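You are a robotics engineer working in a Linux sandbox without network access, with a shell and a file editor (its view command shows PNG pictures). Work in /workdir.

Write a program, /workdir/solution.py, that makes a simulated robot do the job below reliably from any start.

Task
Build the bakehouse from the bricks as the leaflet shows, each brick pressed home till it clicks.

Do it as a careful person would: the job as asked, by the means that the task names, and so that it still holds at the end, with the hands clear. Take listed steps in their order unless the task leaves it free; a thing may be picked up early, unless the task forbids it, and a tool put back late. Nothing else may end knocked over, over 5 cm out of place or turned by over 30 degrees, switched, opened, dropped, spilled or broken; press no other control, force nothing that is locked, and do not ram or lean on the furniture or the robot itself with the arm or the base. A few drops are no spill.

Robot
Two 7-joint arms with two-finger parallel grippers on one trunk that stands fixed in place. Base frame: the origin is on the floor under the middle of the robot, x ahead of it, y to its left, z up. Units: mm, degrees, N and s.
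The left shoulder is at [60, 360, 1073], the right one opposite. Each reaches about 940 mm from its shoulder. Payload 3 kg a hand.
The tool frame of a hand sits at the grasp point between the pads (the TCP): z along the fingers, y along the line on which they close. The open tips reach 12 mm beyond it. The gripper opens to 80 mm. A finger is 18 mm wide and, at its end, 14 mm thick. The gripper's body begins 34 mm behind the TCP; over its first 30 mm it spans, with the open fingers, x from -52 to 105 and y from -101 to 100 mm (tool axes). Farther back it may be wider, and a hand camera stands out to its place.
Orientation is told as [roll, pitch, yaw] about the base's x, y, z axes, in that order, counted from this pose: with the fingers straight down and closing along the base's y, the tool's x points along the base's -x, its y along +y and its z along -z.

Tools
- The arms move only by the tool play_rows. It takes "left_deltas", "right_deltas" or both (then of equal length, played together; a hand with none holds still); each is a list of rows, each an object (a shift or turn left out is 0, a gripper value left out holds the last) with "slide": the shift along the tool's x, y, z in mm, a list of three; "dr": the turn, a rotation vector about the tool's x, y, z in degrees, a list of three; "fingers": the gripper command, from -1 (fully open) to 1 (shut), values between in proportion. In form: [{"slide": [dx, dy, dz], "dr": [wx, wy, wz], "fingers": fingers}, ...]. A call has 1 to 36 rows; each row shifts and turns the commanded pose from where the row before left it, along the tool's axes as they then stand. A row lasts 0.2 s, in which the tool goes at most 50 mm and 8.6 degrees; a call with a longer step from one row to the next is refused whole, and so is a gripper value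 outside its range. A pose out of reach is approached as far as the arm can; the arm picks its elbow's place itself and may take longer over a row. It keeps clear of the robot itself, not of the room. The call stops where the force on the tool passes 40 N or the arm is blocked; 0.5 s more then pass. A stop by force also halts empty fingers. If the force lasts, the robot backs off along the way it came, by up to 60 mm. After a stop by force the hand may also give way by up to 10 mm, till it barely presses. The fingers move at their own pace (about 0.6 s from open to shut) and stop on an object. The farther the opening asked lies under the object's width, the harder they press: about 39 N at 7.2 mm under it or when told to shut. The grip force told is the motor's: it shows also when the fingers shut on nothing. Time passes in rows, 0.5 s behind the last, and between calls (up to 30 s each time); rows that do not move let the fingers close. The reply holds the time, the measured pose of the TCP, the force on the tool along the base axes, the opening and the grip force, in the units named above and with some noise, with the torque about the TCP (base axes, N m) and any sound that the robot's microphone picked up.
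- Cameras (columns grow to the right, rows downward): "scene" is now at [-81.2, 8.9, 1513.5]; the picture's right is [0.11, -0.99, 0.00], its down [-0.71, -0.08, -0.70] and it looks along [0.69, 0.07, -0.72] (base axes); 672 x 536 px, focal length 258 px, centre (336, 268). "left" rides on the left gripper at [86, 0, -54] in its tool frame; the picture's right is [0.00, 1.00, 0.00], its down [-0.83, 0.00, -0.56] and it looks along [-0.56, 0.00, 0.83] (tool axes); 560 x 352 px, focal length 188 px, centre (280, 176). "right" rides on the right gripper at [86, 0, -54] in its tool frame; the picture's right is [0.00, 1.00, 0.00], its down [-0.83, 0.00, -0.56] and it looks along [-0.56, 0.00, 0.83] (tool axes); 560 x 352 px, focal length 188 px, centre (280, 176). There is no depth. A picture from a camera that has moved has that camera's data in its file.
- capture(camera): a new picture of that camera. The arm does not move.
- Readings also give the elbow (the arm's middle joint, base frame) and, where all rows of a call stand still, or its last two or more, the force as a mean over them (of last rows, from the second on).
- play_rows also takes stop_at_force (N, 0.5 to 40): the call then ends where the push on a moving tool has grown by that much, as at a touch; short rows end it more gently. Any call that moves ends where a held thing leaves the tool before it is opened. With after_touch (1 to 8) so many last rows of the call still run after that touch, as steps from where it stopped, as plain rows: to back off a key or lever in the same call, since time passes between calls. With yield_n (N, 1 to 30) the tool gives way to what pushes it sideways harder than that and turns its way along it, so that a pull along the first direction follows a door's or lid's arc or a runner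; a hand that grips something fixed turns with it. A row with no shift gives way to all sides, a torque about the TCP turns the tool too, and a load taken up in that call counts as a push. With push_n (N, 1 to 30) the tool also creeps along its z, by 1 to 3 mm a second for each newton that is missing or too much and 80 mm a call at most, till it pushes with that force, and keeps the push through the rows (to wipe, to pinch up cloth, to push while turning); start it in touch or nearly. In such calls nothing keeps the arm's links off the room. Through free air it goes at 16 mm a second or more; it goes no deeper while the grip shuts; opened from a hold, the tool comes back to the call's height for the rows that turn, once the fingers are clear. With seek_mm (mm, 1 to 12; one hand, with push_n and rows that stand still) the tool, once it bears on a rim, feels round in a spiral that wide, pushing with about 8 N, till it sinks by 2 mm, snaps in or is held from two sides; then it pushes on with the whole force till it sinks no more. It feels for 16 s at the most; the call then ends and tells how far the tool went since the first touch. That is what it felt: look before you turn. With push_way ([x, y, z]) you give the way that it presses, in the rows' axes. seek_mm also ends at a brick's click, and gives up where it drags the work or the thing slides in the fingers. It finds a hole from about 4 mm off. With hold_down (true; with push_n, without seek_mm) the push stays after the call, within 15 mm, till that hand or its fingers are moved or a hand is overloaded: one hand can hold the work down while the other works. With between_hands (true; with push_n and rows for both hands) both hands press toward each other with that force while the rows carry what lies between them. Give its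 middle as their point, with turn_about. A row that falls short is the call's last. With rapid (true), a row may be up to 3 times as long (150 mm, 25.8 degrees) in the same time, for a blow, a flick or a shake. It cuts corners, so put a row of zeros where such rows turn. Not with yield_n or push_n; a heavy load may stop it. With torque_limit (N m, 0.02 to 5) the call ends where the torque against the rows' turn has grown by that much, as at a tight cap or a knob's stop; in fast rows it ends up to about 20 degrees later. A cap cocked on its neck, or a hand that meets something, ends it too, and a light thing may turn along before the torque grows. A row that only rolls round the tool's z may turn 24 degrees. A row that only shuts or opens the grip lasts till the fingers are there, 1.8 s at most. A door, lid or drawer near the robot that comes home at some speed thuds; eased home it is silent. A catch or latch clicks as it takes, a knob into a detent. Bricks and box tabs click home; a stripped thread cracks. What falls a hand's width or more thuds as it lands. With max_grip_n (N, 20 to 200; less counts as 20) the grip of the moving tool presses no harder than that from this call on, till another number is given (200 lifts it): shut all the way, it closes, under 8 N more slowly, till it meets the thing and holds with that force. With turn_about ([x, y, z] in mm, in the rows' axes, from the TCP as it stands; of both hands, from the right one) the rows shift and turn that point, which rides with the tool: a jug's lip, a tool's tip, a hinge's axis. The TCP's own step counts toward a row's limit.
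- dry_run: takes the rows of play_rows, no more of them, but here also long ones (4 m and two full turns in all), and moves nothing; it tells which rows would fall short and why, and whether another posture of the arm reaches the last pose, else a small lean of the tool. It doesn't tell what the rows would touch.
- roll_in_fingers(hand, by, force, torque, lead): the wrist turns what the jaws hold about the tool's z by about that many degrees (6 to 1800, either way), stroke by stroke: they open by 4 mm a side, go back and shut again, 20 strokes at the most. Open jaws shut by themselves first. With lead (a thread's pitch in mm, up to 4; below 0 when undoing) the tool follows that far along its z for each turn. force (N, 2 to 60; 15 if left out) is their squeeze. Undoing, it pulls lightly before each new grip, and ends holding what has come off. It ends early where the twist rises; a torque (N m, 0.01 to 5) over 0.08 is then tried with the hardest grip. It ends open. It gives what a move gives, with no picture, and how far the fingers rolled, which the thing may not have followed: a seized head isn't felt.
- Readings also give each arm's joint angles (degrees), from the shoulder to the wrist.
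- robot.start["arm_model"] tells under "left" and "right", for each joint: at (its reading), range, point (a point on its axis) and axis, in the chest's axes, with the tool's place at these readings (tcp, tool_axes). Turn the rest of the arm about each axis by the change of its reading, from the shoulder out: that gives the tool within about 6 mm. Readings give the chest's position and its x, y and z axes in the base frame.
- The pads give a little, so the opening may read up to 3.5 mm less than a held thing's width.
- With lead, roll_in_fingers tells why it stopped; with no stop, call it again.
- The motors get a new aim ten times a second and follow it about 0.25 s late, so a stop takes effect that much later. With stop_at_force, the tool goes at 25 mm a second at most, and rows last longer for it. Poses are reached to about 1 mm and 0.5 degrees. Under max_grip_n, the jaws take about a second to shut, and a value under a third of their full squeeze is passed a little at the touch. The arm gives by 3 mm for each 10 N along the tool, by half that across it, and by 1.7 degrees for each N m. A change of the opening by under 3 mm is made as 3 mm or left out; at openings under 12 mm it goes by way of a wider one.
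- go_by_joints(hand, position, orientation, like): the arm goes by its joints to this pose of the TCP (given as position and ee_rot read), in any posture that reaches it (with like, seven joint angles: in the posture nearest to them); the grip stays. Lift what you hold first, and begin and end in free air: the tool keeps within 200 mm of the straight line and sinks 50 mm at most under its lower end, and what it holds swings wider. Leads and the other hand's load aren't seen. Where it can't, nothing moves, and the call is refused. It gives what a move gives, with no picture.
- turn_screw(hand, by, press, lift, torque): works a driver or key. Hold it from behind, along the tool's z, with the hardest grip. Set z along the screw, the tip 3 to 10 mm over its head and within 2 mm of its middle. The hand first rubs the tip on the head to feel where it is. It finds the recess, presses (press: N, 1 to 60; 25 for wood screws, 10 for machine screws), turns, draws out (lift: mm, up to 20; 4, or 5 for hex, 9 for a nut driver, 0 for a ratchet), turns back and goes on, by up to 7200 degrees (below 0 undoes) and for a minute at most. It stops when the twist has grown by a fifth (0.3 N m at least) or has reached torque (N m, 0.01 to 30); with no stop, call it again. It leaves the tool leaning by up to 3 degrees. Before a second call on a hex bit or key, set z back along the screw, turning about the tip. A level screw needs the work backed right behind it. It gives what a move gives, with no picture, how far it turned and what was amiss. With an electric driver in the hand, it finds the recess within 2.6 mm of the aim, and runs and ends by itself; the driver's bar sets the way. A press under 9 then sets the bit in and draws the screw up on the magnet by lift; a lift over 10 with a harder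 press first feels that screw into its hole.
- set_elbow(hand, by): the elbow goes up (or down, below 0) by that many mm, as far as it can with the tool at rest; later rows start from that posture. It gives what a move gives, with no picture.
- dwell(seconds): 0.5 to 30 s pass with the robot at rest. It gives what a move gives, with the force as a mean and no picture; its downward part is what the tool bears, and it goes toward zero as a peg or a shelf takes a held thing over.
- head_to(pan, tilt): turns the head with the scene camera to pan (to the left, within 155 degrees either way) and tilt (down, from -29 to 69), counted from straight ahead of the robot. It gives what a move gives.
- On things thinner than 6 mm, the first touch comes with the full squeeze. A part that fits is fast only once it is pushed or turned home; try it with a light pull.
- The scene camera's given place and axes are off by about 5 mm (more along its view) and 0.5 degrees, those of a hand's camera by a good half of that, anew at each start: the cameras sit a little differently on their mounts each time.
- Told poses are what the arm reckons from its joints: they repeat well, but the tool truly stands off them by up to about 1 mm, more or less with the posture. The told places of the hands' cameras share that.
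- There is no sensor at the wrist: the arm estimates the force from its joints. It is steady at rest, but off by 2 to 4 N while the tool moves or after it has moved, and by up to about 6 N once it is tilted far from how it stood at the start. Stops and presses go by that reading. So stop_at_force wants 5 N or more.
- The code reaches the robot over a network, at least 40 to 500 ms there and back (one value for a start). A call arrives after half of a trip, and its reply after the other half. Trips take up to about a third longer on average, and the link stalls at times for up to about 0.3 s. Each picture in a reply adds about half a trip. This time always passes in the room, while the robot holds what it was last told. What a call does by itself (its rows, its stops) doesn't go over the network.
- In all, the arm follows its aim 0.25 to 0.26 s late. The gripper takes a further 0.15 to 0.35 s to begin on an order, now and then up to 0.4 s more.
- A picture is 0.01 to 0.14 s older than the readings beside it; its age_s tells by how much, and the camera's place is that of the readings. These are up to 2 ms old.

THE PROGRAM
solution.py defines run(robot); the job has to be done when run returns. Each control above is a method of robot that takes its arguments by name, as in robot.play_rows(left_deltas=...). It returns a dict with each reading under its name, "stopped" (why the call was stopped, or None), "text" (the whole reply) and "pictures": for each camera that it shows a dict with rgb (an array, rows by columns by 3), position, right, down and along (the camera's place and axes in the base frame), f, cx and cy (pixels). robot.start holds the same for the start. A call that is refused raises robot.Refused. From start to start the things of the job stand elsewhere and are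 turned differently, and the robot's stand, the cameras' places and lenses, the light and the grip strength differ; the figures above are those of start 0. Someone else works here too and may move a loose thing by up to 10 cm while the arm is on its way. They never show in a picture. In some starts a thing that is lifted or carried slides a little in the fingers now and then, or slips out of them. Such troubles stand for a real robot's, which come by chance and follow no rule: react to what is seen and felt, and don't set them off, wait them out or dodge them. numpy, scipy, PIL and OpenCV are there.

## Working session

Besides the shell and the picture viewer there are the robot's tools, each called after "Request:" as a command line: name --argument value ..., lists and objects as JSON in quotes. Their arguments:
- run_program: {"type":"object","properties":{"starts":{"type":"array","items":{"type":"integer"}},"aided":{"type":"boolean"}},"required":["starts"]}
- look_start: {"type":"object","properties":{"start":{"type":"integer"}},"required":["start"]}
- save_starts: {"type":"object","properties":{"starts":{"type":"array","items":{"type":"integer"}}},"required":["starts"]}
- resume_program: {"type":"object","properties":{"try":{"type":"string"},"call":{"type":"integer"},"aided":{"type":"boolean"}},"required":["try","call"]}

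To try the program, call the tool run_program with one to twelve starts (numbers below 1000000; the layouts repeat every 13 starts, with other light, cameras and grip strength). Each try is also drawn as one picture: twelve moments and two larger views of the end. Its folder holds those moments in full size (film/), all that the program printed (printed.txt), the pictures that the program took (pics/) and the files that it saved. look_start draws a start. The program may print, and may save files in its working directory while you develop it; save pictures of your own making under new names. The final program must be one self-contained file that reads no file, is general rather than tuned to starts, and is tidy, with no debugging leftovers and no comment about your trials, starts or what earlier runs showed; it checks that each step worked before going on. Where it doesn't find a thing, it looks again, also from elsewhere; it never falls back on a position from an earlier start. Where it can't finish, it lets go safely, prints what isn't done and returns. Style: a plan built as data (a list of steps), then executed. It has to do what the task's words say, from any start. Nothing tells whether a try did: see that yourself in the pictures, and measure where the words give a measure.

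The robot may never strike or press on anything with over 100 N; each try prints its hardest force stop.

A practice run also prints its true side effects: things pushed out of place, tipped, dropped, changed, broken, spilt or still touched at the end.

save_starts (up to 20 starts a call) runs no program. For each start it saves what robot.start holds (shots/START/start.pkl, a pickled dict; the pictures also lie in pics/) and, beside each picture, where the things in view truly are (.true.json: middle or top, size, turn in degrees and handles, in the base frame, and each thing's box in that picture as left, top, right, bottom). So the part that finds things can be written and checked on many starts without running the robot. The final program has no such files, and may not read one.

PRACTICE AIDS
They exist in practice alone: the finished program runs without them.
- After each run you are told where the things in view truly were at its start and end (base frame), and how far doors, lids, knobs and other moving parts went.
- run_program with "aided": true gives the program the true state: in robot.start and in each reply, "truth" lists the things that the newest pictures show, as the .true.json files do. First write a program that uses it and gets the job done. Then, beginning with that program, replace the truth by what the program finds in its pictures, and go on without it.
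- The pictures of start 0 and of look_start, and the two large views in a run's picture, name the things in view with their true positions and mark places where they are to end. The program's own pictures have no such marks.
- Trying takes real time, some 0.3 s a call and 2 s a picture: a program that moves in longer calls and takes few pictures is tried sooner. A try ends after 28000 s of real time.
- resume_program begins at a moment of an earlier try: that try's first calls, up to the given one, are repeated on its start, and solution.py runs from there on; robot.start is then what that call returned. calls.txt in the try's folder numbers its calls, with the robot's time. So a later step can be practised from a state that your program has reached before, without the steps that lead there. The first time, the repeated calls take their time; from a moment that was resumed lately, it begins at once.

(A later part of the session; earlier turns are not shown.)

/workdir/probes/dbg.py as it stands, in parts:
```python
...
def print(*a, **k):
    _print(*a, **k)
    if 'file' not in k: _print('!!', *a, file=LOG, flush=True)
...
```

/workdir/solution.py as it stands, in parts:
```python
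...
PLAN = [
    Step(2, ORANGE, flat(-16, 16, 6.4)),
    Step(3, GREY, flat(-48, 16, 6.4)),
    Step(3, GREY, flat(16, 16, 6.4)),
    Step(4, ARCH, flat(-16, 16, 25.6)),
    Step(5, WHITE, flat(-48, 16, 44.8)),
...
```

Request:
run_program --starts '[312,313,314,315,316,317,318,319,320,321,322,323]'

```text
start 312: the program ran to its end; ended at 929 s after 447 calls; force stops 0; side effects: none; picture: runs/055_start312/film.png
truly, at the start (base frame, mm): green base plate middle [746.0, -206.0, 745.0], turned 83.0 degrees; orange two-by-two building plate middle [667.0, 221.0, 745.0], turned 88.0 degrees; grey two-by-two brick middle [850.0, -334.0, 752.0], turned 168.0 degrees; grey two-by-two brick middle [645.0, -71.0, 752.0], turned -35.0 degrees; white two-by-six arch brick middle [768.0, -23.0, 752.0], turned -157.0 degrees; white two-by-two brick middle [650.0, -327.0, 752.0], turned -71.0 degrees; white two-by-two brick middle [610.0, 193.0, 752.0], turned -96.0 degrees; brown two-by-eight building plate middle [642.0, 342.0, 745.0], turned -133.0 degrees; red two-by-two brick middle [777.0, -386.0, 752.0], turned -54.0 degrees; red two-by-three sloped brick middle [905.0, -138.0, 752.0], turned -146.0 degrees; red two-by-three sloped brick middle [647.0, -1.0, 752.0], turned 46.0 degrees; black two-by-two brick middle [714.0, -327.0, 752.0], turned -91.0 degrees; brown two-by-two brick middle [804.0, 329.0, 752.0], turned -118.0 degrees; yellow two-by-two sloped brick middle [613.0, -233.0, 752.0], turned 36.0 degrees; white round brick middle [671.0, 133.0, 752.0], turned 126.0 degrees
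truly, at the end (base frame, mm): green base plate middle [654.0, -151.0, 745.0], turned 80.0 degrees; orange two-by-two building plate middle [635.0, -163.0, 752.0], turned -10.0 degrees; grey two-by-two brick middle [641.0, -132.0, 758.0], turned 170.0 degrees; grey two-by-two brick middle [630.0, -195.0, 758.0], turned -100.0 degrees; white two-by-six arch brick middle [635.0, -163.0, 777.0], turned -100.0 degrees; white two-by-two brick middle [630.0, -195.0, 796.0], turned -10.0 degrees; white two-by-two brick middle [641.0, -132.0, 797.0], turned 170.0 degrees; brown two-by-eight building plate middle [635.0, -163.0, 809.0], turned -100.0 degrees; red two-by-two brick middle [636.0, -164.0, 822.0], turned -100.0 degrees; red two-by-three sloped brick middle [643.0, -124.0, 822.0], turned 80.0 degrees; red two-by-three sloped brick middle [628.0, -203.0, 822.0], turned -101.0 degrees; black two-by-two brick middle [636.0, -164.0, 841.0], turned -11.0 degrees; brown two-by-two brick middle [697.0, -93.0, 758.0], turned 170.0 degrees; yellow two-by-two sloped brick middle [697.0, -93.0, 777.0], turned 80.0 degrees; white round brick middle [629.0, -154.0, 861.0], turned 119.0 degrees

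start 313: the program ran to its end; ended at 1144 s after 500 calls; force stops 1, the hardest at 40 N; side effects: none; picture: runs/055_start313/film.png
truly, at the start (base frame, mm): green base plate middle [782.0, -127.0, 745.0], turned 109.0 degrees; orange two-by-two building plate middle [647.0, 123.0, 745.0], turned 143.0 degrees; grey two-by-two brick middle [855.0, -332.0, 752.0], turned 49.0 degrees; grey two-by-two brick middle [868.0, -437.0, 752.0], turned 93.0 degrees; white two-by-six arch brick middle [659.0, 377.0, 752.0], turned 144.0 degrees; white two-by-two brick middle [644.0, -225.0, 752.0], turned -91.0 degrees; white two-by-two brick middle [916.0, 300.0, 752.0], turned 174.0 degrees; brown two-by-eight building plate middle [778.0, 90.0, 745.0], turned 25.0 degrees; red two-by-two brick middle [696.0, 11.0, 752.0], turned -170.0 degrees; red two-by-three sloped brick middle [618.0, 5.0, 752.0], turned -77.0 degrees; red two-by-three sloped brick middle [716.0, -453.0, 752.0], turned -24.0 degrees; black two-by-two brick middle [745.0, -349.0, 752.0], turned 173.0 degrees; brown two-by-two brick middle [626.0, 231.0, 752.0], turned 109.0 degrees; yellow two-by-two sloped brick middle [662.0, -111.0, 752.0], turned -177.0 degrees; white round brick middle [580.0, 153.0, 752.0], turned -88.0 degrees
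truly, at the end (base frame, mm): green base plate middle [723.0, -13.0, 745.0], turned 109.0 degrees; orange two-by-two building plate middle [733.0, 8.0, 752.0], turned 109.0 degrees; grey two-by-two brick middle [722.0, 38.0, 758.0], turned 19.0 degrees; grey two-by-two brick middle [744.0, -22.0, 758.0], turned 19.0 degrees; white two-by-six arch brick middle [733.0, 8.0, 777.0], turned 109.0 degrees; white two-by-two brick middle [722.0, 38.0, 797.0], turned -71.0 degrees; white two-by-two brick middle [744.0, -22.0, 797.0], turned -161.0 degrees; brown two-by-eight building plate middle [733.0, 8.0, 809.0], turned -71.0 degrees; red two-by-two brick middle [733.0, 8.0, 822.0], turned -71.0 degrees; red two-by-three sloped brick middle [720.0, 46.0, 822.0], turned 109.0 degrees; red two-by-three sloped brick middle [746.0, -30.0, 822.0], turned -71.0 degrees; black two-by-two brick middle [733.0, 8.0, 841.0], turned -161.0 degrees; brown two-by-two brick middle [714.0, -84.0, 758.0], turned 19.0 degrees; yellow two-by-two sloped brick middle [714.0, -84.0, 777.0], turned -71.0 degrees; white round brick middle [743.0, 3.0, 861.0], turned -102.0 degrees

start 314: the program ran to its end; ended at 1052 s after 477 calls; force stops 0; side effects: none; picture: runs/055_start314/film.png
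truly, at the start (base frame, mm): green base plate middle [749.0, -118.0, 745.0], turned 90.0 degrees; orange two-by-two building plate middle [738.0, 216.0, 745.0], turned 73.0 degrees; grey two-by-two brick middle [887.0, -268.0, 752.0], turned 36.0 degrees; grey two-by-two brick middle [727.0, -347.0, 752.0], turned 41.0 degrees; white two-by-six arch brick middle [888.0, -133.0, 752.0], turned -75.0 degrees; white two-by-two brick middle [616.0, -310.0, 752.0], turned -132.0 degrees; white two-by-two brick middle [655.0, 27.0, 752.0], turned 174.0 degrees; brown two-by-eight building plate middle [910.0, 169.0, 745.0], turned 153.0 degrees; red two-by-two brick middle [801.0, -406.0, 752.0], turned 173.0 degrees; red two-by-three sloped brick middle [680.0, -425.0, 752.0], turned 115.0 degrees; red two-by-three sloped brick middle [603.0, -415.0, 752.0], turned 1.0 degrees; black two-by-two brick middle [650.0, -501.0, 752.0], turned 97.0 degrees; brown two-by-two brick middle [659.0, 263.0, 752.0], turned 10.0 degrees; yellow two-by-two sloped brick middle [689.0, -264.0, 752.0], turned -67.0 degrees; white round brick middle [796.0, 190.0, 752.0], turned -148.0 degrees
truly, at the end (base frame, mm): green base plate middle [676.0, -102.0, 745.0], turned 92.0 degrees; orange two-by-two building plate middle [692.0, -85.0, 752.0], turned 2.0 degrees; grey two-by-two brick middle [693.0, -117.0, 758.0], turned 92.0 degrees; grey two-by-two brick middle [691.0, -53.0, 758.0], turned 2.0 degrees; white two-by-six arch brick middle [692.0, -85.0, 777.0], turned -88.0 degrees; white two-by-two brick middle [693.0, -117.0, 797.0], turned -89.0 degrees; white two-by-two brick middle [691.0, -53.0, 797.0], turned -178.0 degrees; brown two-by-eight building plate middle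 [692.0, -85.0, 809.0], turned -88.0 degrees; red two-by-two brick middle [692.0, -85.0, 822.0], turned -88.0 degrees; red two-by-three sloped brick middle [693.0, -125.0, 822.0], turned -88.0 degrees; red two-by-three sloped brick middle [691.0, -45.0, 822.0], turned 92.0 degrees; black two-by-two brick middle [692.0, -85.0, 841.0], turned 92.0 degrees; brown two-by-two brick middle [646.0, -166.0, 758.0], turned -178.0 degrees; yellow two-by-two sloped brick middle [646.0, -167.0, 777.0], turned -88.0 degrees; white round brick middle [700.0, -93.0, 861.0], turned -142.0 degrees

start 315: the program ran to its end; ended at 1094 s after 500 calls; force stops 2, the hardest at 40 N; side effects: none; picture: runs/055_start315/film.png
truly, at the start (base frame, mm): green base plate middle [715.0, 6.0, 745.0], turned -6.0 degrees; orange two-by-two building plate middle [669.0, 259.0, 745.0], turned 178.0 degrees; grey two-by-two brick middle [628.0, -456.0, 752.0], turned -81.0 degrees; grey two-by-two brick middle [730.0, -133.0, 752.0], turned -87.0 degrees; white two-by-six arch brick middle [619.0, 354.0, 752.0], turned -90.0 degrees; white two-by-two brick middle [722.0, -221.0, 752.0], turned -178.0 degrees; white two-by-two brick middle [787.0, 298.0, 752.0], turned 47.0 degrees; brown two-by-eight building plate middle [821.0, 155.0, 745.0], turned 164.0 degrees; red two-by-two brick middle [877.0, -172.0, 752.0], turned -152.0 degrees; red two-by-three sloped brick middle [855.0, -241.0, 752.0], turned 144.0 degrees; red two-by-three sloped brick middle [925.0, -285.0, 752.0], turned -97.0 degrees; black two-by-two brick middle [647.0, -335.0, 752.0], turned 69.0 degrees; brown two-by-two brick middle [612.0, 202.0, 752.0], turned -44.0 degrees; yellow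 two-by-two sloped brick middle [934.0, -492.0, 752.0], turned 133.0 degrees; white round brick middle [583.0, -1.0, 752.0], turned 141.0 degrees
truly, at the end (base frame, mm): green base plate middle [679.0, -96.0, 745.0], turned -6.0 degrees; orange two-by-two building plate middle [665.0, -78.0, 752.0], turned 174.0 degrees; grey two-by-two brick middle [697.0, -82.0, 758.0], turned 174.0 degrees; grey two-by-two brick middle [633.0, -75.0, 758.0], turned -96.0 degrees; white two-by-six arch brick middle [665.0, -78.0, 777.0], turned -6.0 degrees; white two-by-two brick middle [633.0, -75.0, 797.0], turned 174.0 degrees; white two-by-two brick middle [697.0, -82.0, 797.0], turned 84.0 degrees; brown two-by-eight building plate middle [665.0, -78.0, 809.0], turned 173.0 degrees; red two-by-two brick middle [665.0, -78.0, 822.0], turned 83.0 degrees; red two-by-three sloped brick middle [625.0, -74.0, 822.0], turned 174.0 degrees; red two-by-three sloped brick middle [705.0, -83.0, 822.0], turned -7.0 degrees; black two-by-two brick middle [665.0, -78.0, 841.0], turned 173.0 degrees; brown two-by-two brick middle [739.0, -135.0, 758.0], turned 83.0 degrees; yellow two-by-two sloped brick middle [739.0, -135.0, 777.0], turned -7.0 degrees; white round brick middle [674.0, -71.0, 861.0], turned 98.0 degrees

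start 316: the program ran to its end; ended at 1160 s after 546 calls; force stops 0; side effects: none; picture: runs/055_start316/film.png
truly, at the start (base frame, mm): green base plate middle [829.0, 22.0, 745.0], turned 178.0 degrees; orange two-by-two building plate middle [694.0, 166.0, 745.0], turned 158.0 degrees; grey two-by-two brick middle [837.0, -356.0, 752.0], turned -84.0 degrees; grey two-by-two brick middle [751.0, -163.0, 752.0], turned 7.0 degrees; white two-by-six arch brick middle [711.0, 377.0, 752.0], turned -107.0 degrees; white two-by-two brick middle [678.0, 29.0, 752.0], turned -42.0 degrees; white two-by-two brick middle [757.0, 145.0, 752.0], turned 32.0 degrees; brown two-by-eight building plate middle [883.0, 362.0, 745.0], turned -31.0 degrees; red two-by-two brick middle [597.0, -86.0, 752.0], turned 153.0 degrees; red two-by-three sloped brick middle [782.0, -102.0, 752.0], turned 133.0 degrees; red two-by-three sloped brick middle [672.0, -220.0, 752.0], turned 155.0 degrees; black two-by-two brick middle [748.0, -407.0, 752.0], turned -19.0 degrees; brown two-by-two brick middle [668.0, -59.0, 752.0], turned 14.0 degrees; yellow two-by-two sloped brick middle [686.0, -346.0, 752.0], turned 46.0 degrees; white round brick middle [611.0, 166.0, 752.0], turned -23.0 degrees
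truly, at the end (base frame, mm): green base plate middle [668.0, -195.0, 745.0], turned 178.0 degrees; orange two-by-two building plate middle [652.0, -179.0, 752.0], turned -2.0 degrees; grey two-by-two brick middle [684.0, -180.0, 758.0], turned -92.0 degrees; grey two-by-two brick middle [620.0, -178.0, 758.0], turned -92.0 degrees; white two-by-six arch brick middle [652.0, -179.0, 777.0], turned 178.0 degrees; white two-by-two brick middle [620.0, -178.0, 797.0], turned -2.0 degrees; white two-by-two brick middle [684.0, -180.0, 797.0], turned -2.0 degrees; brown two-by-eight building plate middle [652.0, -179.0, 809.0], turned 178.0 degrees; red two-by-two brick middle [652.0, -179.0, 822.0], turned 178.0 degrees; red two-by-three sloped brick middle [692.0, -180.0, 822.0], turned -2.0 degrees; red two-by-three sloped brick middle [612.0, -178.0, 822.0], turned 178.0 degrees; black two-by-two brick middle [652.0, -179.0, 841.0], turned 88.0 degrees; brown two-by-two brick middle [731.0, -230.0, 758.0], turned -92.0 degrees; yellow two-by-two sloped brick middle [731.0, -230.0, 777.0], turned -2.0 degrees; white round brick middle [661.0, -171.0, 861.0], turned -91.0 degrees

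start 317: the program ran to its end; ended at 1010 s after 484 calls; force stops 0; side effects: none; picture: runs/055_start317/film.png
truly, at the start (base frame, mm): green base plate middle [780.0, 56.0, 745.0], turned 99.0 degrees; orange two-by-two building plate middle [632.0, 403.0, 745.0], turned -156.0 degrees; grey two-by-two brick middle [759.0, -250.0, 752.0], turned 58.0 degrees; grey two-by-two brick middle [759.0, -74.0, 752.0], turned 80.0 degrees; white two-by-six arch brick middle [614.0, 223.0, 752.0], turned 129.0 degrees; white two-by-two brick middle [690.0, -165.0, 752.0], turned 6.0 degrees; white two-by-two brick middle [768.0, 498.0, 752.0], turned 110.0 degrees; brown two-by-eight building plate middle [752.0, 285.0, 745.0], turned -165.0 degrees; red two-by-two brick middle [885.0, -116.0, 752.0], turned 146.0 degrees; red two-by-three sloped brick middle [628.0, -181.0, 752.0], turned -156.0 degrees; red two-by-three sloped brick middle [668.0, -4.0, 752.0], turned -42.0 degrees; black two-by-two brick middle [646.0, -292.0, 752.0], turned 172.0 degrees; brown two-by-two brick middle [706.0, 205.0, 752.0], turned -157.0 degrees; yellow two-by-two sloped brick middle [601.0, -99.0, 752.0], turned 65.0 degrees; white round brick middle [626.0, 82.0, 752.0], turned -172.0 degrees
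truly, at the end (base frame, mm): green base plate middle [723.0, -8.0, 745.0], turned 100.0 degrees; orange two-by-two building plate middle [736.0, 11.0, 752.0], turned -170.0 degrees; grey two-by-two brick middle [741.0, -21.0, 758.0], turned 100.0 degrees; grey two-by-two brick middle [730.0, 42.0, 758.0], turned -170.0 degrees; white two-by-six arch brick middle [736.0, 11.0, 777.0], turned 100.0 degrees; white two-by-two brick middle [730.0, 42.0, 796.0], turned 100.0 degrees; white two-by-two brick middle [741.0, -21.0, 797.0], turned 100.0 degrees; brown two-by-eight building plate middle [736.0, 11.0, 809.0], turned 100.0 degrees; red two-by-two brick middle [736.0, 11.0, 822.0], turned -170.0 degrees; red two-by-three sloped brick middle [743.0, -29.0, 822.0], turned -80.0 degrees; red two-by-three sloped brick middle [729.0, 50.0, 822.0], turned 100.0 degrees; black two-by-two brick middle [736.0, 11.0, 841.0], turned -170.0 degrees; brown two-by-two brick middle [702.0, -76.0, 758.0], turned 100.0 degrees; yellow two-by-two sloped brick middle [703.0, -76.0, 777.0], turned -80.0 degrees; white round brick middle [745.0, 4.0, 861.0], turned 165.0 degrees

start 318: the program ran to its end; ended at 971 s after 449 calls; force stops 0; side effects: none; picture: runs/055_start318/film.png
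truly, at the start (base frame, mm): green base plate middle [842.0, -20.0, 745.0], turned -46.0 degrees; orange two-by-two building plate middle [587.0, 161.0, 745.0], turned -74.0 degrees; grey two-by-two brick middle [688.0, -9.0, 752.0], turned -145.0 degrees; grey two-by-two brick middle [606.0, 87.0, 752.0], turned -68.0 degrees; white two-by-six arch brick middle [715.0, 185.0, 752.0], turned 96.0 degrees; white two-by-two brick middle [685.0, -218.0, 752.0], turned -176.0 degrees; white two-by-two brick middle [656.0, 143.0, 752.0], turned 162.0 degrees; brown two-by-eight building plate middle [824.0, 214.0, 745.0], turned -143.0 degrees; red two-by-two brick middle [819.0, -372.0, 752.0], turned 155.0 degrees; red two-by-three sloped brick middle [618.0, -109.0, 752.0], turned 18.0 degrees; red two-by-three sloped brick middle [610.0, -39.0, 752.0], turned -97.0 degrees; black two-by-two brick middle [710.0, -135.0, 752.0], turned -29.0 degrees; brown two-by-two brick middle [717.0, 392.0, 752.0], turned -102.0 degrees; yellow two-by-two sloped brick middle [676.0, -387.0, 752.0], turned -152.0 degrees; white round brick middle [766.0, 117.0, 752.0], turned -82.0 degrees
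truly, at the end (base frame, mm): green base plate middle [726.0, -1.0, 745.0], turned -47.0 degrees; orange two-by-two building plate middle [727.0, 21.0, 752.0], turned -47.0 degrees; grey two-by-two brick middle [749.0, -2.0, 758.0], turned -137.0 degrees; grey two-by-two brick middle [705.0, 44.0, 758.0], turned 43.0 degrees; white two-by-six arch brick middle [727.0, 21.0, 777.0], turned 133.0 degrees; white two-by-two brick middle [749.0, -2.0, 797.0], turned -137.0 degrees; white two-by-two brick middle [705.0, 44.0, 797.0], turned 133.0 degrees; brown two-by-eight building plate middle [727.0, 21.0, 809.0], turned -47.0 degrees; red two-by-two brick middle [727.0, 21.0, 822.0], turned -137.0 degrees; red two-by-three sloped brick middle [754.0, -8.0, 822.0], turned -47.0 degrees; red two-by-three sloped brick middle [699.0, 50.0, 822.0], turned 133.0 degrees; black two-by-two brick middle [727.0, 21.0, 841.0], turned -47.0 degrees; brown two-by-two brick middle [746.0, -70.0, 758.0], turned 43.0 degrees; yellow two-by-two sloped brick middle [746.0, -70.0, 777.0], turned -47.0 degrees; white round brick middle [738.0, 21.0, 861.0], turned -24.0 degrees

start 319: the program ran to its end; ended at 1099 s after 489 calls; force stops 2, the hardest at 40 N; side effects: none; picture: runs/055_start319/film.png
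truly, at the start (base frame, mm): green base plate middle [800.0, 67.0, 745.0], turned 8.0 degrees; orange two-by-two building plate middle [629.0, -95.0, 745.0], turned 36.0 degrees; grey two-by-two brick middle [785.0, -42.0, 752.0], turned 177.0 degrees; grey two-by-two brick middle [675.0, -18.0, 752.0], turned -178.0 degrees; white two-by-six arch brick middle [770.0, 209.0, 752.0], turned 26.0 degrees; white two-by-two brick middle [811.0, -415.0, 752.0], turned 148.0 degrees; white two-by-two brick middle [624.0, 298.0, 752.0], turned -159.0 degrees; brown two-by-eight building plate middle [643.0, 480.0, 745.0], turned 149.0 degrees; red two-by-two brick middle [729.0, -153.0, 752.0], turned -163.0 degrees; red two-by-three sloped brick middle [699.0, -329.0, 752.0], turned -151.0 degrees; red two-by-three sloped brick middle [615.0, 56.0, 752.0], turned -172.0 degrees; black two-by-two brick middle [923.0, -196.0, 752.0], turned -108.0 degrees; brown two-by-two brick middle [862.0, 304.0, 752.0], turned 170.0 degrees; yellow two-by-two sloped brick middle [612.0, -20.0, 752.0], turned -172.0 degrees; white round brick middle [579.0, 245.0, 752.0], turned 117.0 degrees
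truly, at the end (base frame, mm): green base plate middle [661.0, 107.0, 745.0], turned 10.0 degrees; orange two-by-two building plate middle [642.0, 120.0, 752.0], turned 10.0 degrees; grey two-by-two brick middle [674.0, 125.0, 758.0], turned 10.0 degrees; grey two-by-two brick middle [611.0, 114.0, 758.0], turned -170.0 degrees; white two-by-six arch brick middle [642.0, 120.0, 777.0], turned 10.0 degrees; white two-by-two brick middle [674.0, 125.0, 797.0], turned 10.0 degrees; white two-by-two brick middle [611.0, 114.0, 796.0], turned 100.0 degrees; brown two-by-eight building plate middle [642.0, 120.0, 809.0], turned -170.0 degrees; red two-by-two brick middle [642.0, 120.0, 822.0], turned -170.0 degrees; red two-by-three sloped brick middle [682.0, 127.0, 822.0], turned 10.0 degrees; red two-by-three sloped brick middle [603.0, 112.0, 822.0], turned -170.0 degrees; black two-by-two brick middle [642.0, 120.0, 841.0], turned -80.0 degrees; brown two-by-two brick middle [730.0, 87.0, 758.0], turned 10.0 degrees; yellow two-by-two sloped brick middle [730.0, 87.0, 777.0], turned 10.0 degrees; white round brick middle [649.0, 129.0, 861.0], turned 117.0 degrees

start 320: the program ran to its end; ended at 1167 s after 539 calls; force stops 1, the hardest at 40 N; side effects: none; picture: runs/055_start320/film.png
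truly, at the start (base frame, mm): green base plate middle [820.0, 190.0, 745.0], turned -174.0 degrees; orange two-by-two building plate middle [773.0, -35.0, 745.0], turned -166.0 degrees; grey two-by-two brick middle [844.0, -19.0, 752.0], turned -93.0 degrees; grey two-by-two brick middle [809.0, -305.0, 752.0], turned 44.0 degrees; white two-by-six arch brick middle [716.0, 393.0, 752.0], turned 86.0 degrees; white two-by-two brick middle [740.0, 46.0, 752.0], turned 101.0 degrees; white two-by-two brick middle [670.0, 280.0, 752.0], turned -146.0 degrees; brown two-by-eight building plate middle [630.0, 392.0, 745.0], turned -108.0 degrees; red two-by-two brick middle [809.0, -226.0, 752.0], turned 79.0 degrees; red two-by-three sloped brick middle [696.0, -251.0, 752.0], turned -122.0 degrees; red two-by-three sloped brick middle [611.0, -166.0, 752.0], turned -151.0 degrees; black two-by-two brick middle [879.0, 39.0, 752.0], turned -58.0 degrees; brown two-by-two brick middle [657.0, 178.0, 752.0], turned -162.0 degrees; yellow two-by-two sloped brick middle [792.0, -104.0, 752.0], turned -39.0 degrees; white round brick middle [887.0, 390.0, 752.0], turned -136.0 degrees
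truly, at the end (base frame, mm): green base plate middle [665.0, 153.0, 745.0], turned -174.0 degrees; orange two-by-two building plate middle [647.0, 168.0, 752.0], turned 96.0 degrees; grey two-by-two brick middle [615.0, 164.0, 758.0], turned -84.0 degrees; grey two-by-two brick middle [679.0, 171.0, 758.0], turned 96.0 degrees; white two-by-six arch brick middle [647.0, 168.0, 777.0], turned -174.0 degrees; white two-by-two brick middle [679.0, 171.0, 797.0], turned -174.0 degrees; white two-by-two brick middle [615.0, 164.0, 797.0], turned 96.0 degrees; brown two-by-eight building plate middle [647.0, 168.0, 809.0], turned 6.0 degrees; red two-by-two brick middle [647.0, 168.0, 822.0], turned 96.0 degrees; red two-by-three sloped brick middle [687.0, 172.0, 822.0], turned 6.0 degrees; red two-by-three sloped brick middle [608.0, 164.0, 822.0], turned -174.0 degrees; black two-by-two brick middle [647.0, 168.0, 841.0], turned -84.0 degrees; brown two-by-two brick middle [732.0, 128.0, 758.0], turned -174.0 degrees; yellow two-by-two sloped brick middle [732.0, 128.0, 777.0], turned 6.0 degrees; white round brick middle [655.0, 176.0, 861.0], turned -30.0 degrees
Trying again, since the spot for the grey brick isn't free.

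start 321: the program ran to its end; ended at 1428 s after 609 calls; force stops 1, the hardest at 40 N; side effects: none; picture: runs/055_start321/film.png
truly, at the start (base frame, mm): green base plate middle [629.0, -289.0, 745.0], turned -90.0 degrees; orange two-by-two building plate middle [832.0, 298.0, 745.0], turned -47.0 degrees; grey two-by-two brick middle [595.0, -432.0, 752.0], turned -100.0 degrees; grey two-by-two brick middle [778.0, -80.0, 752.0], turned 115.0 degrees; white two-by-six arch brick middle [831.0, 5.0, 752.0], turned 52.0 degrees; white two-by-two brick middle [786.0, -281.0, 752.0], turned -147.0 degrees; white two-by-two brick middle [695.0, 239.0, 752.0], turned 61.0 degrees; brown two-by-eight building plate middle [643.0, 361.0, 745.0], turned 93.0 degrees; red two-by-two brick middle [654.0, -520.0, 752.0], turned 6.0 degrees; red two-by-three sloped brick middle [706.0, -99.0, 752.0], turned 135.0 degrees; red two-by-three sloped brick middle [798.0, -192.0, 752.0], turned 15.0 degrees; black two-by-two brick middle [759.0, -525.0, 752.0], turned -67.0 degrees; brown two-by-two brick middle [748.0, 51.0, 752.0], turned -133.0 degrees; yellow two-by-two sloped brick middle [861.0, -451.0, 752.0], turned -35.0 degrees; white round brick middle [588.0, -52.0, 752.0], turned 157.0 degrees
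truly, at the end (base frame, mm): green base plate middle [687.0, -88.0, 745.0], turned -90.0 degrees; orange two-by-two building plate middle [703.0, -71.0, 752.0], turned 0.0 degrees; grey two-by-two brick middle [703.0, -103.0, 758.0], turned -90.0 degrees; grey two-by-two brick middle [703.0, -39.0, 758.0], turned -180.0 degrees; white two-by-six arch brick middle [703.0, -71.0, 777.0], turned 90.0 degrees; white two-by-two brick middle [703.0, -39.0, 797.0], turned -180.0 degrees; white two-by-two brick middle [703.0, -103.0, 797.0], turned -90.0 degrees; brown two-by-eight building plate middle [703.0, -72.0, 809.0], turned 90.0 degrees; red two-by-two brick middle [703.0, -72.0, 822.0], turned 90.0 degrees; red two-by-three sloped brick middle [703.0, -32.0, 822.0], turned 90.0 degrees; red two-by-three sloped brick middle [703.0, -112.0, 822.0], turned -90.0 degrees; black two-by-two brick middle [703.0, -72.0, 841.0], turned 0.0 degrees; brown two-by-two brick middle [655.0, -152.0, 758.0], turned 0.0 degrees; yellow two-by-two sloped brick middle [655.0, -152.0, 777.0], turned -89.0 degrees; white round brick middle [712.0, -80.0, 861.0], turned -148.0 degrees
Trying again, since the white brick has left the fingers.

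start 322: the program ran to its end; ended at 1192 s after 508 calls; force stops 0; side effects: none; picture: runs/055_start322/film.png
truly, at the start (base frame, mm): green base plate middle [797.0, 141.0, 745.0], turned -26.0 degrees; orange two-by-two building plate middle [620.0, 339.0, 745.0], turned -104.0 degrees; grey two-by-two brick middle [859.0, -395.0, 752.0], turned 80.0 degrees; grey two-by-two brick middle [813.0, -36.0, 752.0], turned -142.0 degrees; white two-by-six arch brick middle [754.0, -155.0, 752.0], turned 104.0 degrees; white two-by-two brick middle [673.0, -25.0, 752.0], turned -83.0 degrees; white two-by-two brick middle [665.0, 245.0, 752.0], turned -7.0 degrees; brown two-by-eight building plate middle [775.0, 345.0, 745.0], turned -7.0 degrees; red two-by-two brick middle [668.0, -232.0, 752.0], turned -131.0 degrees; red two-by-three sloped brick middle [605.0, 115.0, 752.0], turned 112.0 degrees; red two-by-three sloped brick middle [731.0, -354.0, 752.0], turned -80.0 degrees; black two-by-two brick middle [886.0, -44.0, 752.0], turned 74.0 degrees; brown two-by-two brick middle [598.0, 44.0, 752.0], turned -174.0 degrees; yellow two-by-two sloped brick middle [852.0, -264.0, 752.0], turned -26.0 degrees; white round brick middle [620.0, -70.0, 752.0], turned -102.0 degrees
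truly, at the end (base frame, mm): green base plate middle [687.0, 24.0, 745.0], turned -26.0 degrees; orange two-by-two building plate middle [679.0, 45.0, 752.0], turned -116.0 degrees; grey two-by-two brick middle [708.0, 31.0, 758.0], turned 64.0 degrees; grey two-by-two brick middle [651.0, 59.0, 758.0], turned -26.0 degrees; white two-by-six arch brick middle [679.0, 45.0, 777.0], turned 154.0 degrees; white two-by-two brick middle [651.0, 59.0, 797.0], turned -26.0 degrees; white two-by-two brick middle [708.0, 31.0, 797.0], turned 64.0 degrees; brown two-by-eight building plate middle [679.0, 45.0, 809.0], turned -26.0 degrees; red two-by-two brick middle [679.0, 45.0, 822.0], turned 154.0 degrees; red two-by-three sloped brick middle [644.0, 63.0, 822.0], turned 154.0 degrees; red two-by-three sloped brick middle [715.0, 27.0, 822.0], turned -26.0 degrees; black two-by-two brick middle [679.0, 45.0, 841.0], turned -26.0 degrees; brown two-by-two brick middle [730.0, -33.0, 758.0], turned 64.0 degrees; yellow two-by-two sloped brick middle [730.0, -33.0, 777.0], turned -26.0 degrees; white round brick middle [690.0, 49.0, 861.0], turned -107.0 degrees

start 323: the program ran to its end; ended at 1014 s after 458 calls; force stops 0; side effects: none; picture: runs/055_start323/film.png
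truly, at the start (base frame, mm): green base plate middle [800.0, -92.0, 745.0], turned 136.0 degrees; orange two-by-two building plate middle [788.0, 176.0, 745.0], turned 21.0 degrees; grey two-by-two brick middle [658.0, -24.0, 752.0], turned 164.0 degrees; grey two-by-two brick middle [656.0, -105.0, 752.0], turned -80.0 degrees; white two-by-six arch brick middle [802.0, 435.0, 752.0], turned 31.0 degrees; white two-by-two brick middle [692.0, -384.0, 752.0], turned -48.0 degrees; white two-by-two brick middle [737.0, 41.0, 752.0], turned -56.0 degrees; brown two-by-eight building plate middle [626.0, 174.0, 745.0], turned -97.0 degrees; red two-by-two brick middle [733.0, -322.0, 752.0], turned 131.0 degrees; red two-by-three sloped brick middle [595.0, -130.0, 752.0], turned 12.0 degrees; red two-by-three sloped brick middle [850.0, -318.0, 752.0], turned -14.0 degrees; black two-by-two brick middle [743.0, -229.0, 752.0], turned -60.0 degrees; brown two-by-two brick middle [634.0, 361.0, 752.0], turned 4.0 degrees; yellow two-by-two sloped brick middle [665.0, -262.0, 752.0], turned -47.0 degrees; white round brick middle [770.0, 279.0, 752.0], turned -31.0 degrees
truly, at the end (base frame, mm): green base plate middle [691.0, 13.0, 745.0], turned 138.0 degrees; orange two-by-two building plate middle [690.0, 35.0, 752.0], turned -42.0 degrees; grey two-by-two brick middle [714.0, 14.0, 758.0], turned 138.0 degrees; grey two-by-two brick middle [667.0, 57.0, 758.0], turned 48.0 degrees; white two-by-six arch brick middle [690.0, 35.0, 777.0], turned -42.0 degrees; white two-by-two brick middle [714.0, 14.0, 797.0], turned 48.0 degrees; white two-by-two brick middle [667.0, 57.0, 797.0], turned 48.0 degrees; brown two-by-eight building plate middle [690.0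, 35.0, 809.0], turned -42.0 degrees; red two-by-two brick middle [690.0, 35.0, 822.0], turned 138.0 degrees; red two-by-three sloped brick middle [661.0, 62.0, 822.0], turned 138.0 degrees; red two-by-three sloped brick middle [720.0, 8.0, 822.0], turned -42.0 degrees; black two-by-two brick middle [690.0, 35.0, 841.0], turned -42.0 degrees; brown two-by-two brick middle [717.0, -54.0, 758.0], turned -132.0 degrees; yellow two-by-two sloped brick middle [717.0, -54.0, 777.0], turned -42.0 degrees; white round brick middle [701.0, 36.0, 861.0], turned 0.0 degrees
```

```bash
cd /workdir; cmp solution.py work/final_046.py && echo same; grep -H . runs/055_start3*/printed.txt runs/046_start3*/printed.txt; grep -n -i -E "trial|debug|start [0-9]|open\(|pickle|truth" solution.py
```

```text
same
runs/055_start320/printed.txt:Trying again, since the spot for the grey brick isn't free.
runs/055_start321/printed.txt:Trying again, since the white brick has left the fingers.
runs/046_start300/printed.txt:Trying again, since the black brick has left the fingers.
runs/046_start300/printed.txt:Standing the fallen black brick up.
runs/046_start301/printed.txt:Trying again, since the red slope has left the fingers.
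runs/046_start303/printed.txt:Trying again, since the orange plate has left the fingers.
runs/046_start303/printed.txt:Standing the fallen orange plate up.
runs/046_start303/printed.txt:Trying again, since the long brown plate has left the fingers.
runs/046_start304/printed.txt:Trying again, since the red slope has left the fingers.
runs/046_start304/printed.txt:Not sure: 1 of the parts weren't heard to click.
runs/046_start306/printed.txt:Trying again, since the orange plate has left the fingers.
runs/046_start306/printed.txt:Standing the fallen orange plate up.
runs/046_start306/printed.txt:Trying again, since the orange plate has left the fingers.
runs/046_start306/printed.txt:Trying again, since the yellow slope has left the fingers.
```

View /workdir/runs/055_start321/film.png

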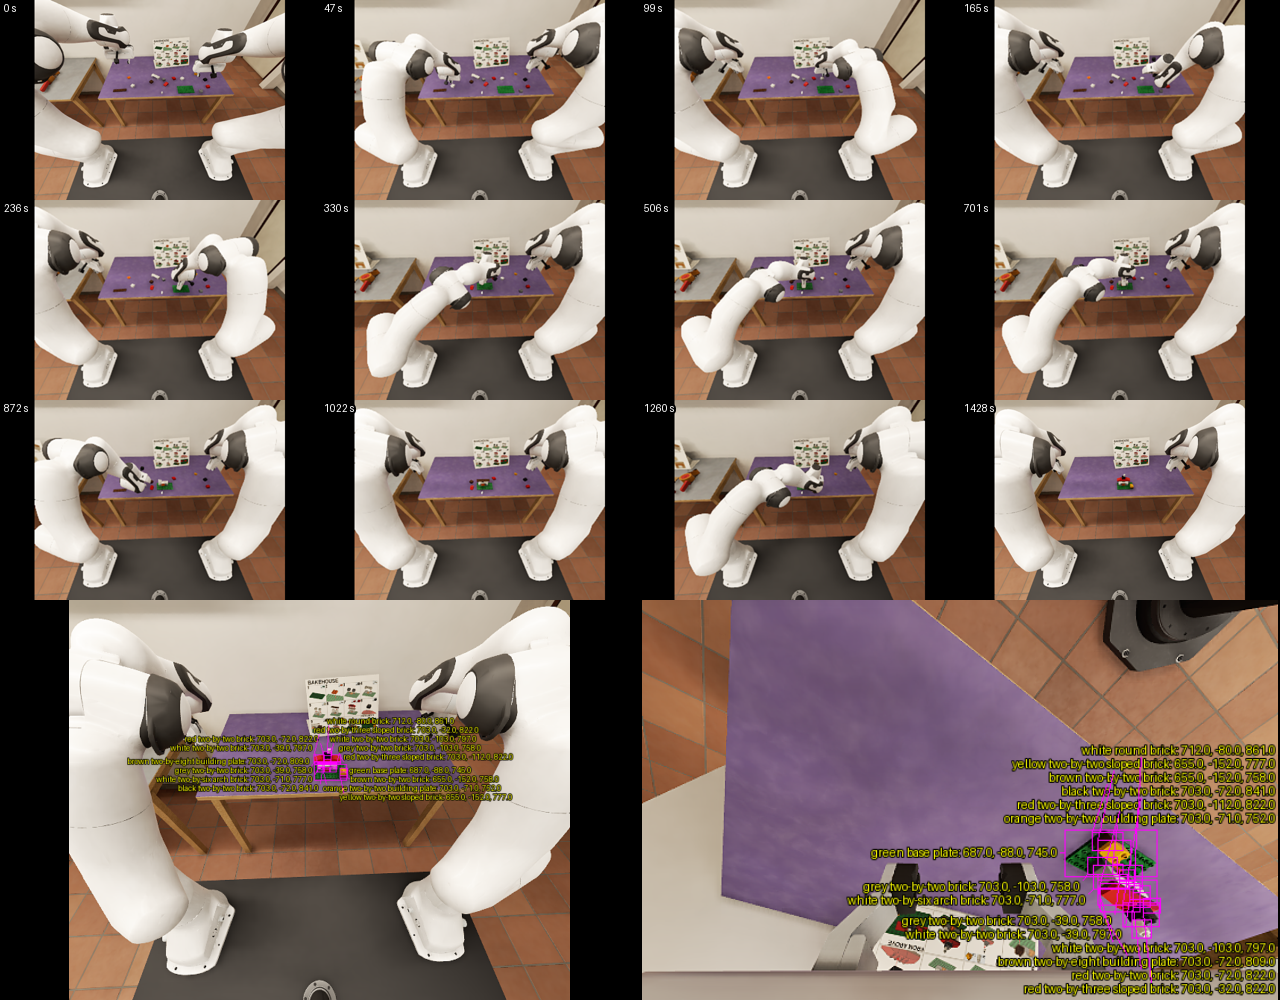

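View /workdir/runs/055_start320/film.png

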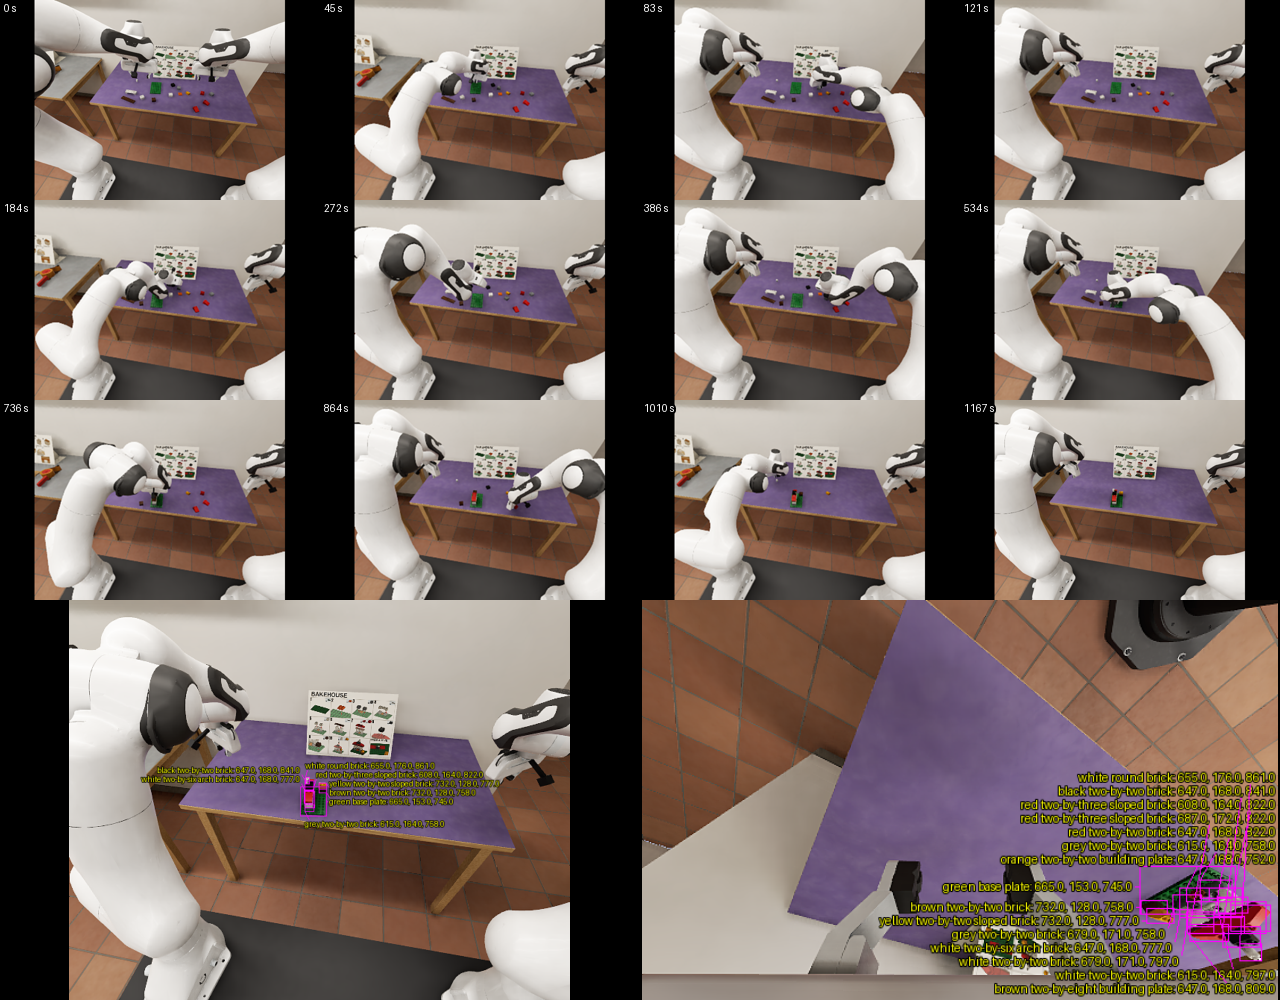

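```bash
cd /workdir; python - <<'E'
import numpy as np
from solution import PLAN
print([(s.kind.name, s.at[:2,3].tolist()) for s in PLAN if s.kind.name in ("orange plate","brown brick","yellow slope","white round brick")])
rows = {312:((654,-151,80),(635,-163),(697,-93,80),(629,-154)),313:((723,-13,109),(733,8),(714,-84,-71),(743,3)),
314:((676,-102,92),(692,-85),(646,-167,-88),(700,-93)),315:((679,-96,-6),(665,-78),(739,-135,-7),(674,-71)),
316:((668,-195,178),(652,-179),(731,-230,-2),(661,-171)),317:((723,-8,100),(736,11),(703,-76,-80),(745,4)),
318:((726,-1,-47),(727,21),(746,-70,-47),(738,21)),319:((661,107,10),(642,120),(730,87,10),(649,129)),
320:((665,153,-174),(647,168),(732,128,6),(655,176)),321:((687,-88,-90),(703,-71),(655,-152,-89),(712,-80)),
322:((687,24,-26),(679,45),(730,-33,-26),(690,49)),323:((691,13,138),(690,35),(717,-54,-42),(701,36))}
for k,(b,o,y,r) in rows.items():
    for flip in (0,180):
        a=np.radians(b[2]+flip); R=np.array([[np.cos(a),np.sin(a)],[-np.sin(a),np.cos(a)]])
        loc=[(R@(np.array(p[:2])-b[:2])).round().tolist() for p in (o,y,r)]
        if loc[0][1]>0: print(k,loc,(y[2]-b[2]-flip+180)%360-180)
E
cmp solution.py work/final_046.py && echo "final in place"
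```

```text
[('orange plate', [-16.0, 16.0]), ('brown brick', [64.0, -32.0]), ('white round brick', [-8.0, 24.0]), ('yellow slope', [64.0, -32.0])]
312 [[-15.0, 17.0], [65.0, -32.0], [-7.0, 24.0]] 0
313 [[-17.0, 16.0], [64.0, -32.0], [-9.0, 24.0]] 0
314 [[-16.0, 17.0], [64.0, -32.0], [-8.0, 24.0]] 0
315 [[-16.0, 16.0], [64.0, -33.0], [-8.0, 24.0]] -1
316 [[-17.0, 15.0], [64.0, -33.0], [-8.0, 24.0]] 0
317 [[-16.0, 16.0], [63.0, -32.0], [-8.0, 24.0]] 0
318 [[-15.0, 16.0], [64.0, -32.0], [-8.0, 24.0]] 0
319 [[-16.0, 16.0], [64.0, -32.0], [-8.0, 24.0]] 0
320 [[-16.0, 17.0], [64.0, -32.0], [-8.0, 24.0]] 0
321 [[-17.0, 16.0], [64.0, -32.0], [-8.0, 25.0]] 1
322 [[-16.0, 15.0], [64.0, -32.0], [-8.0, 24.0]] 0
323 [[-15.0, 16.0], [64.0, -32.0], [-8.0, 24.0]] 0
final in place
```

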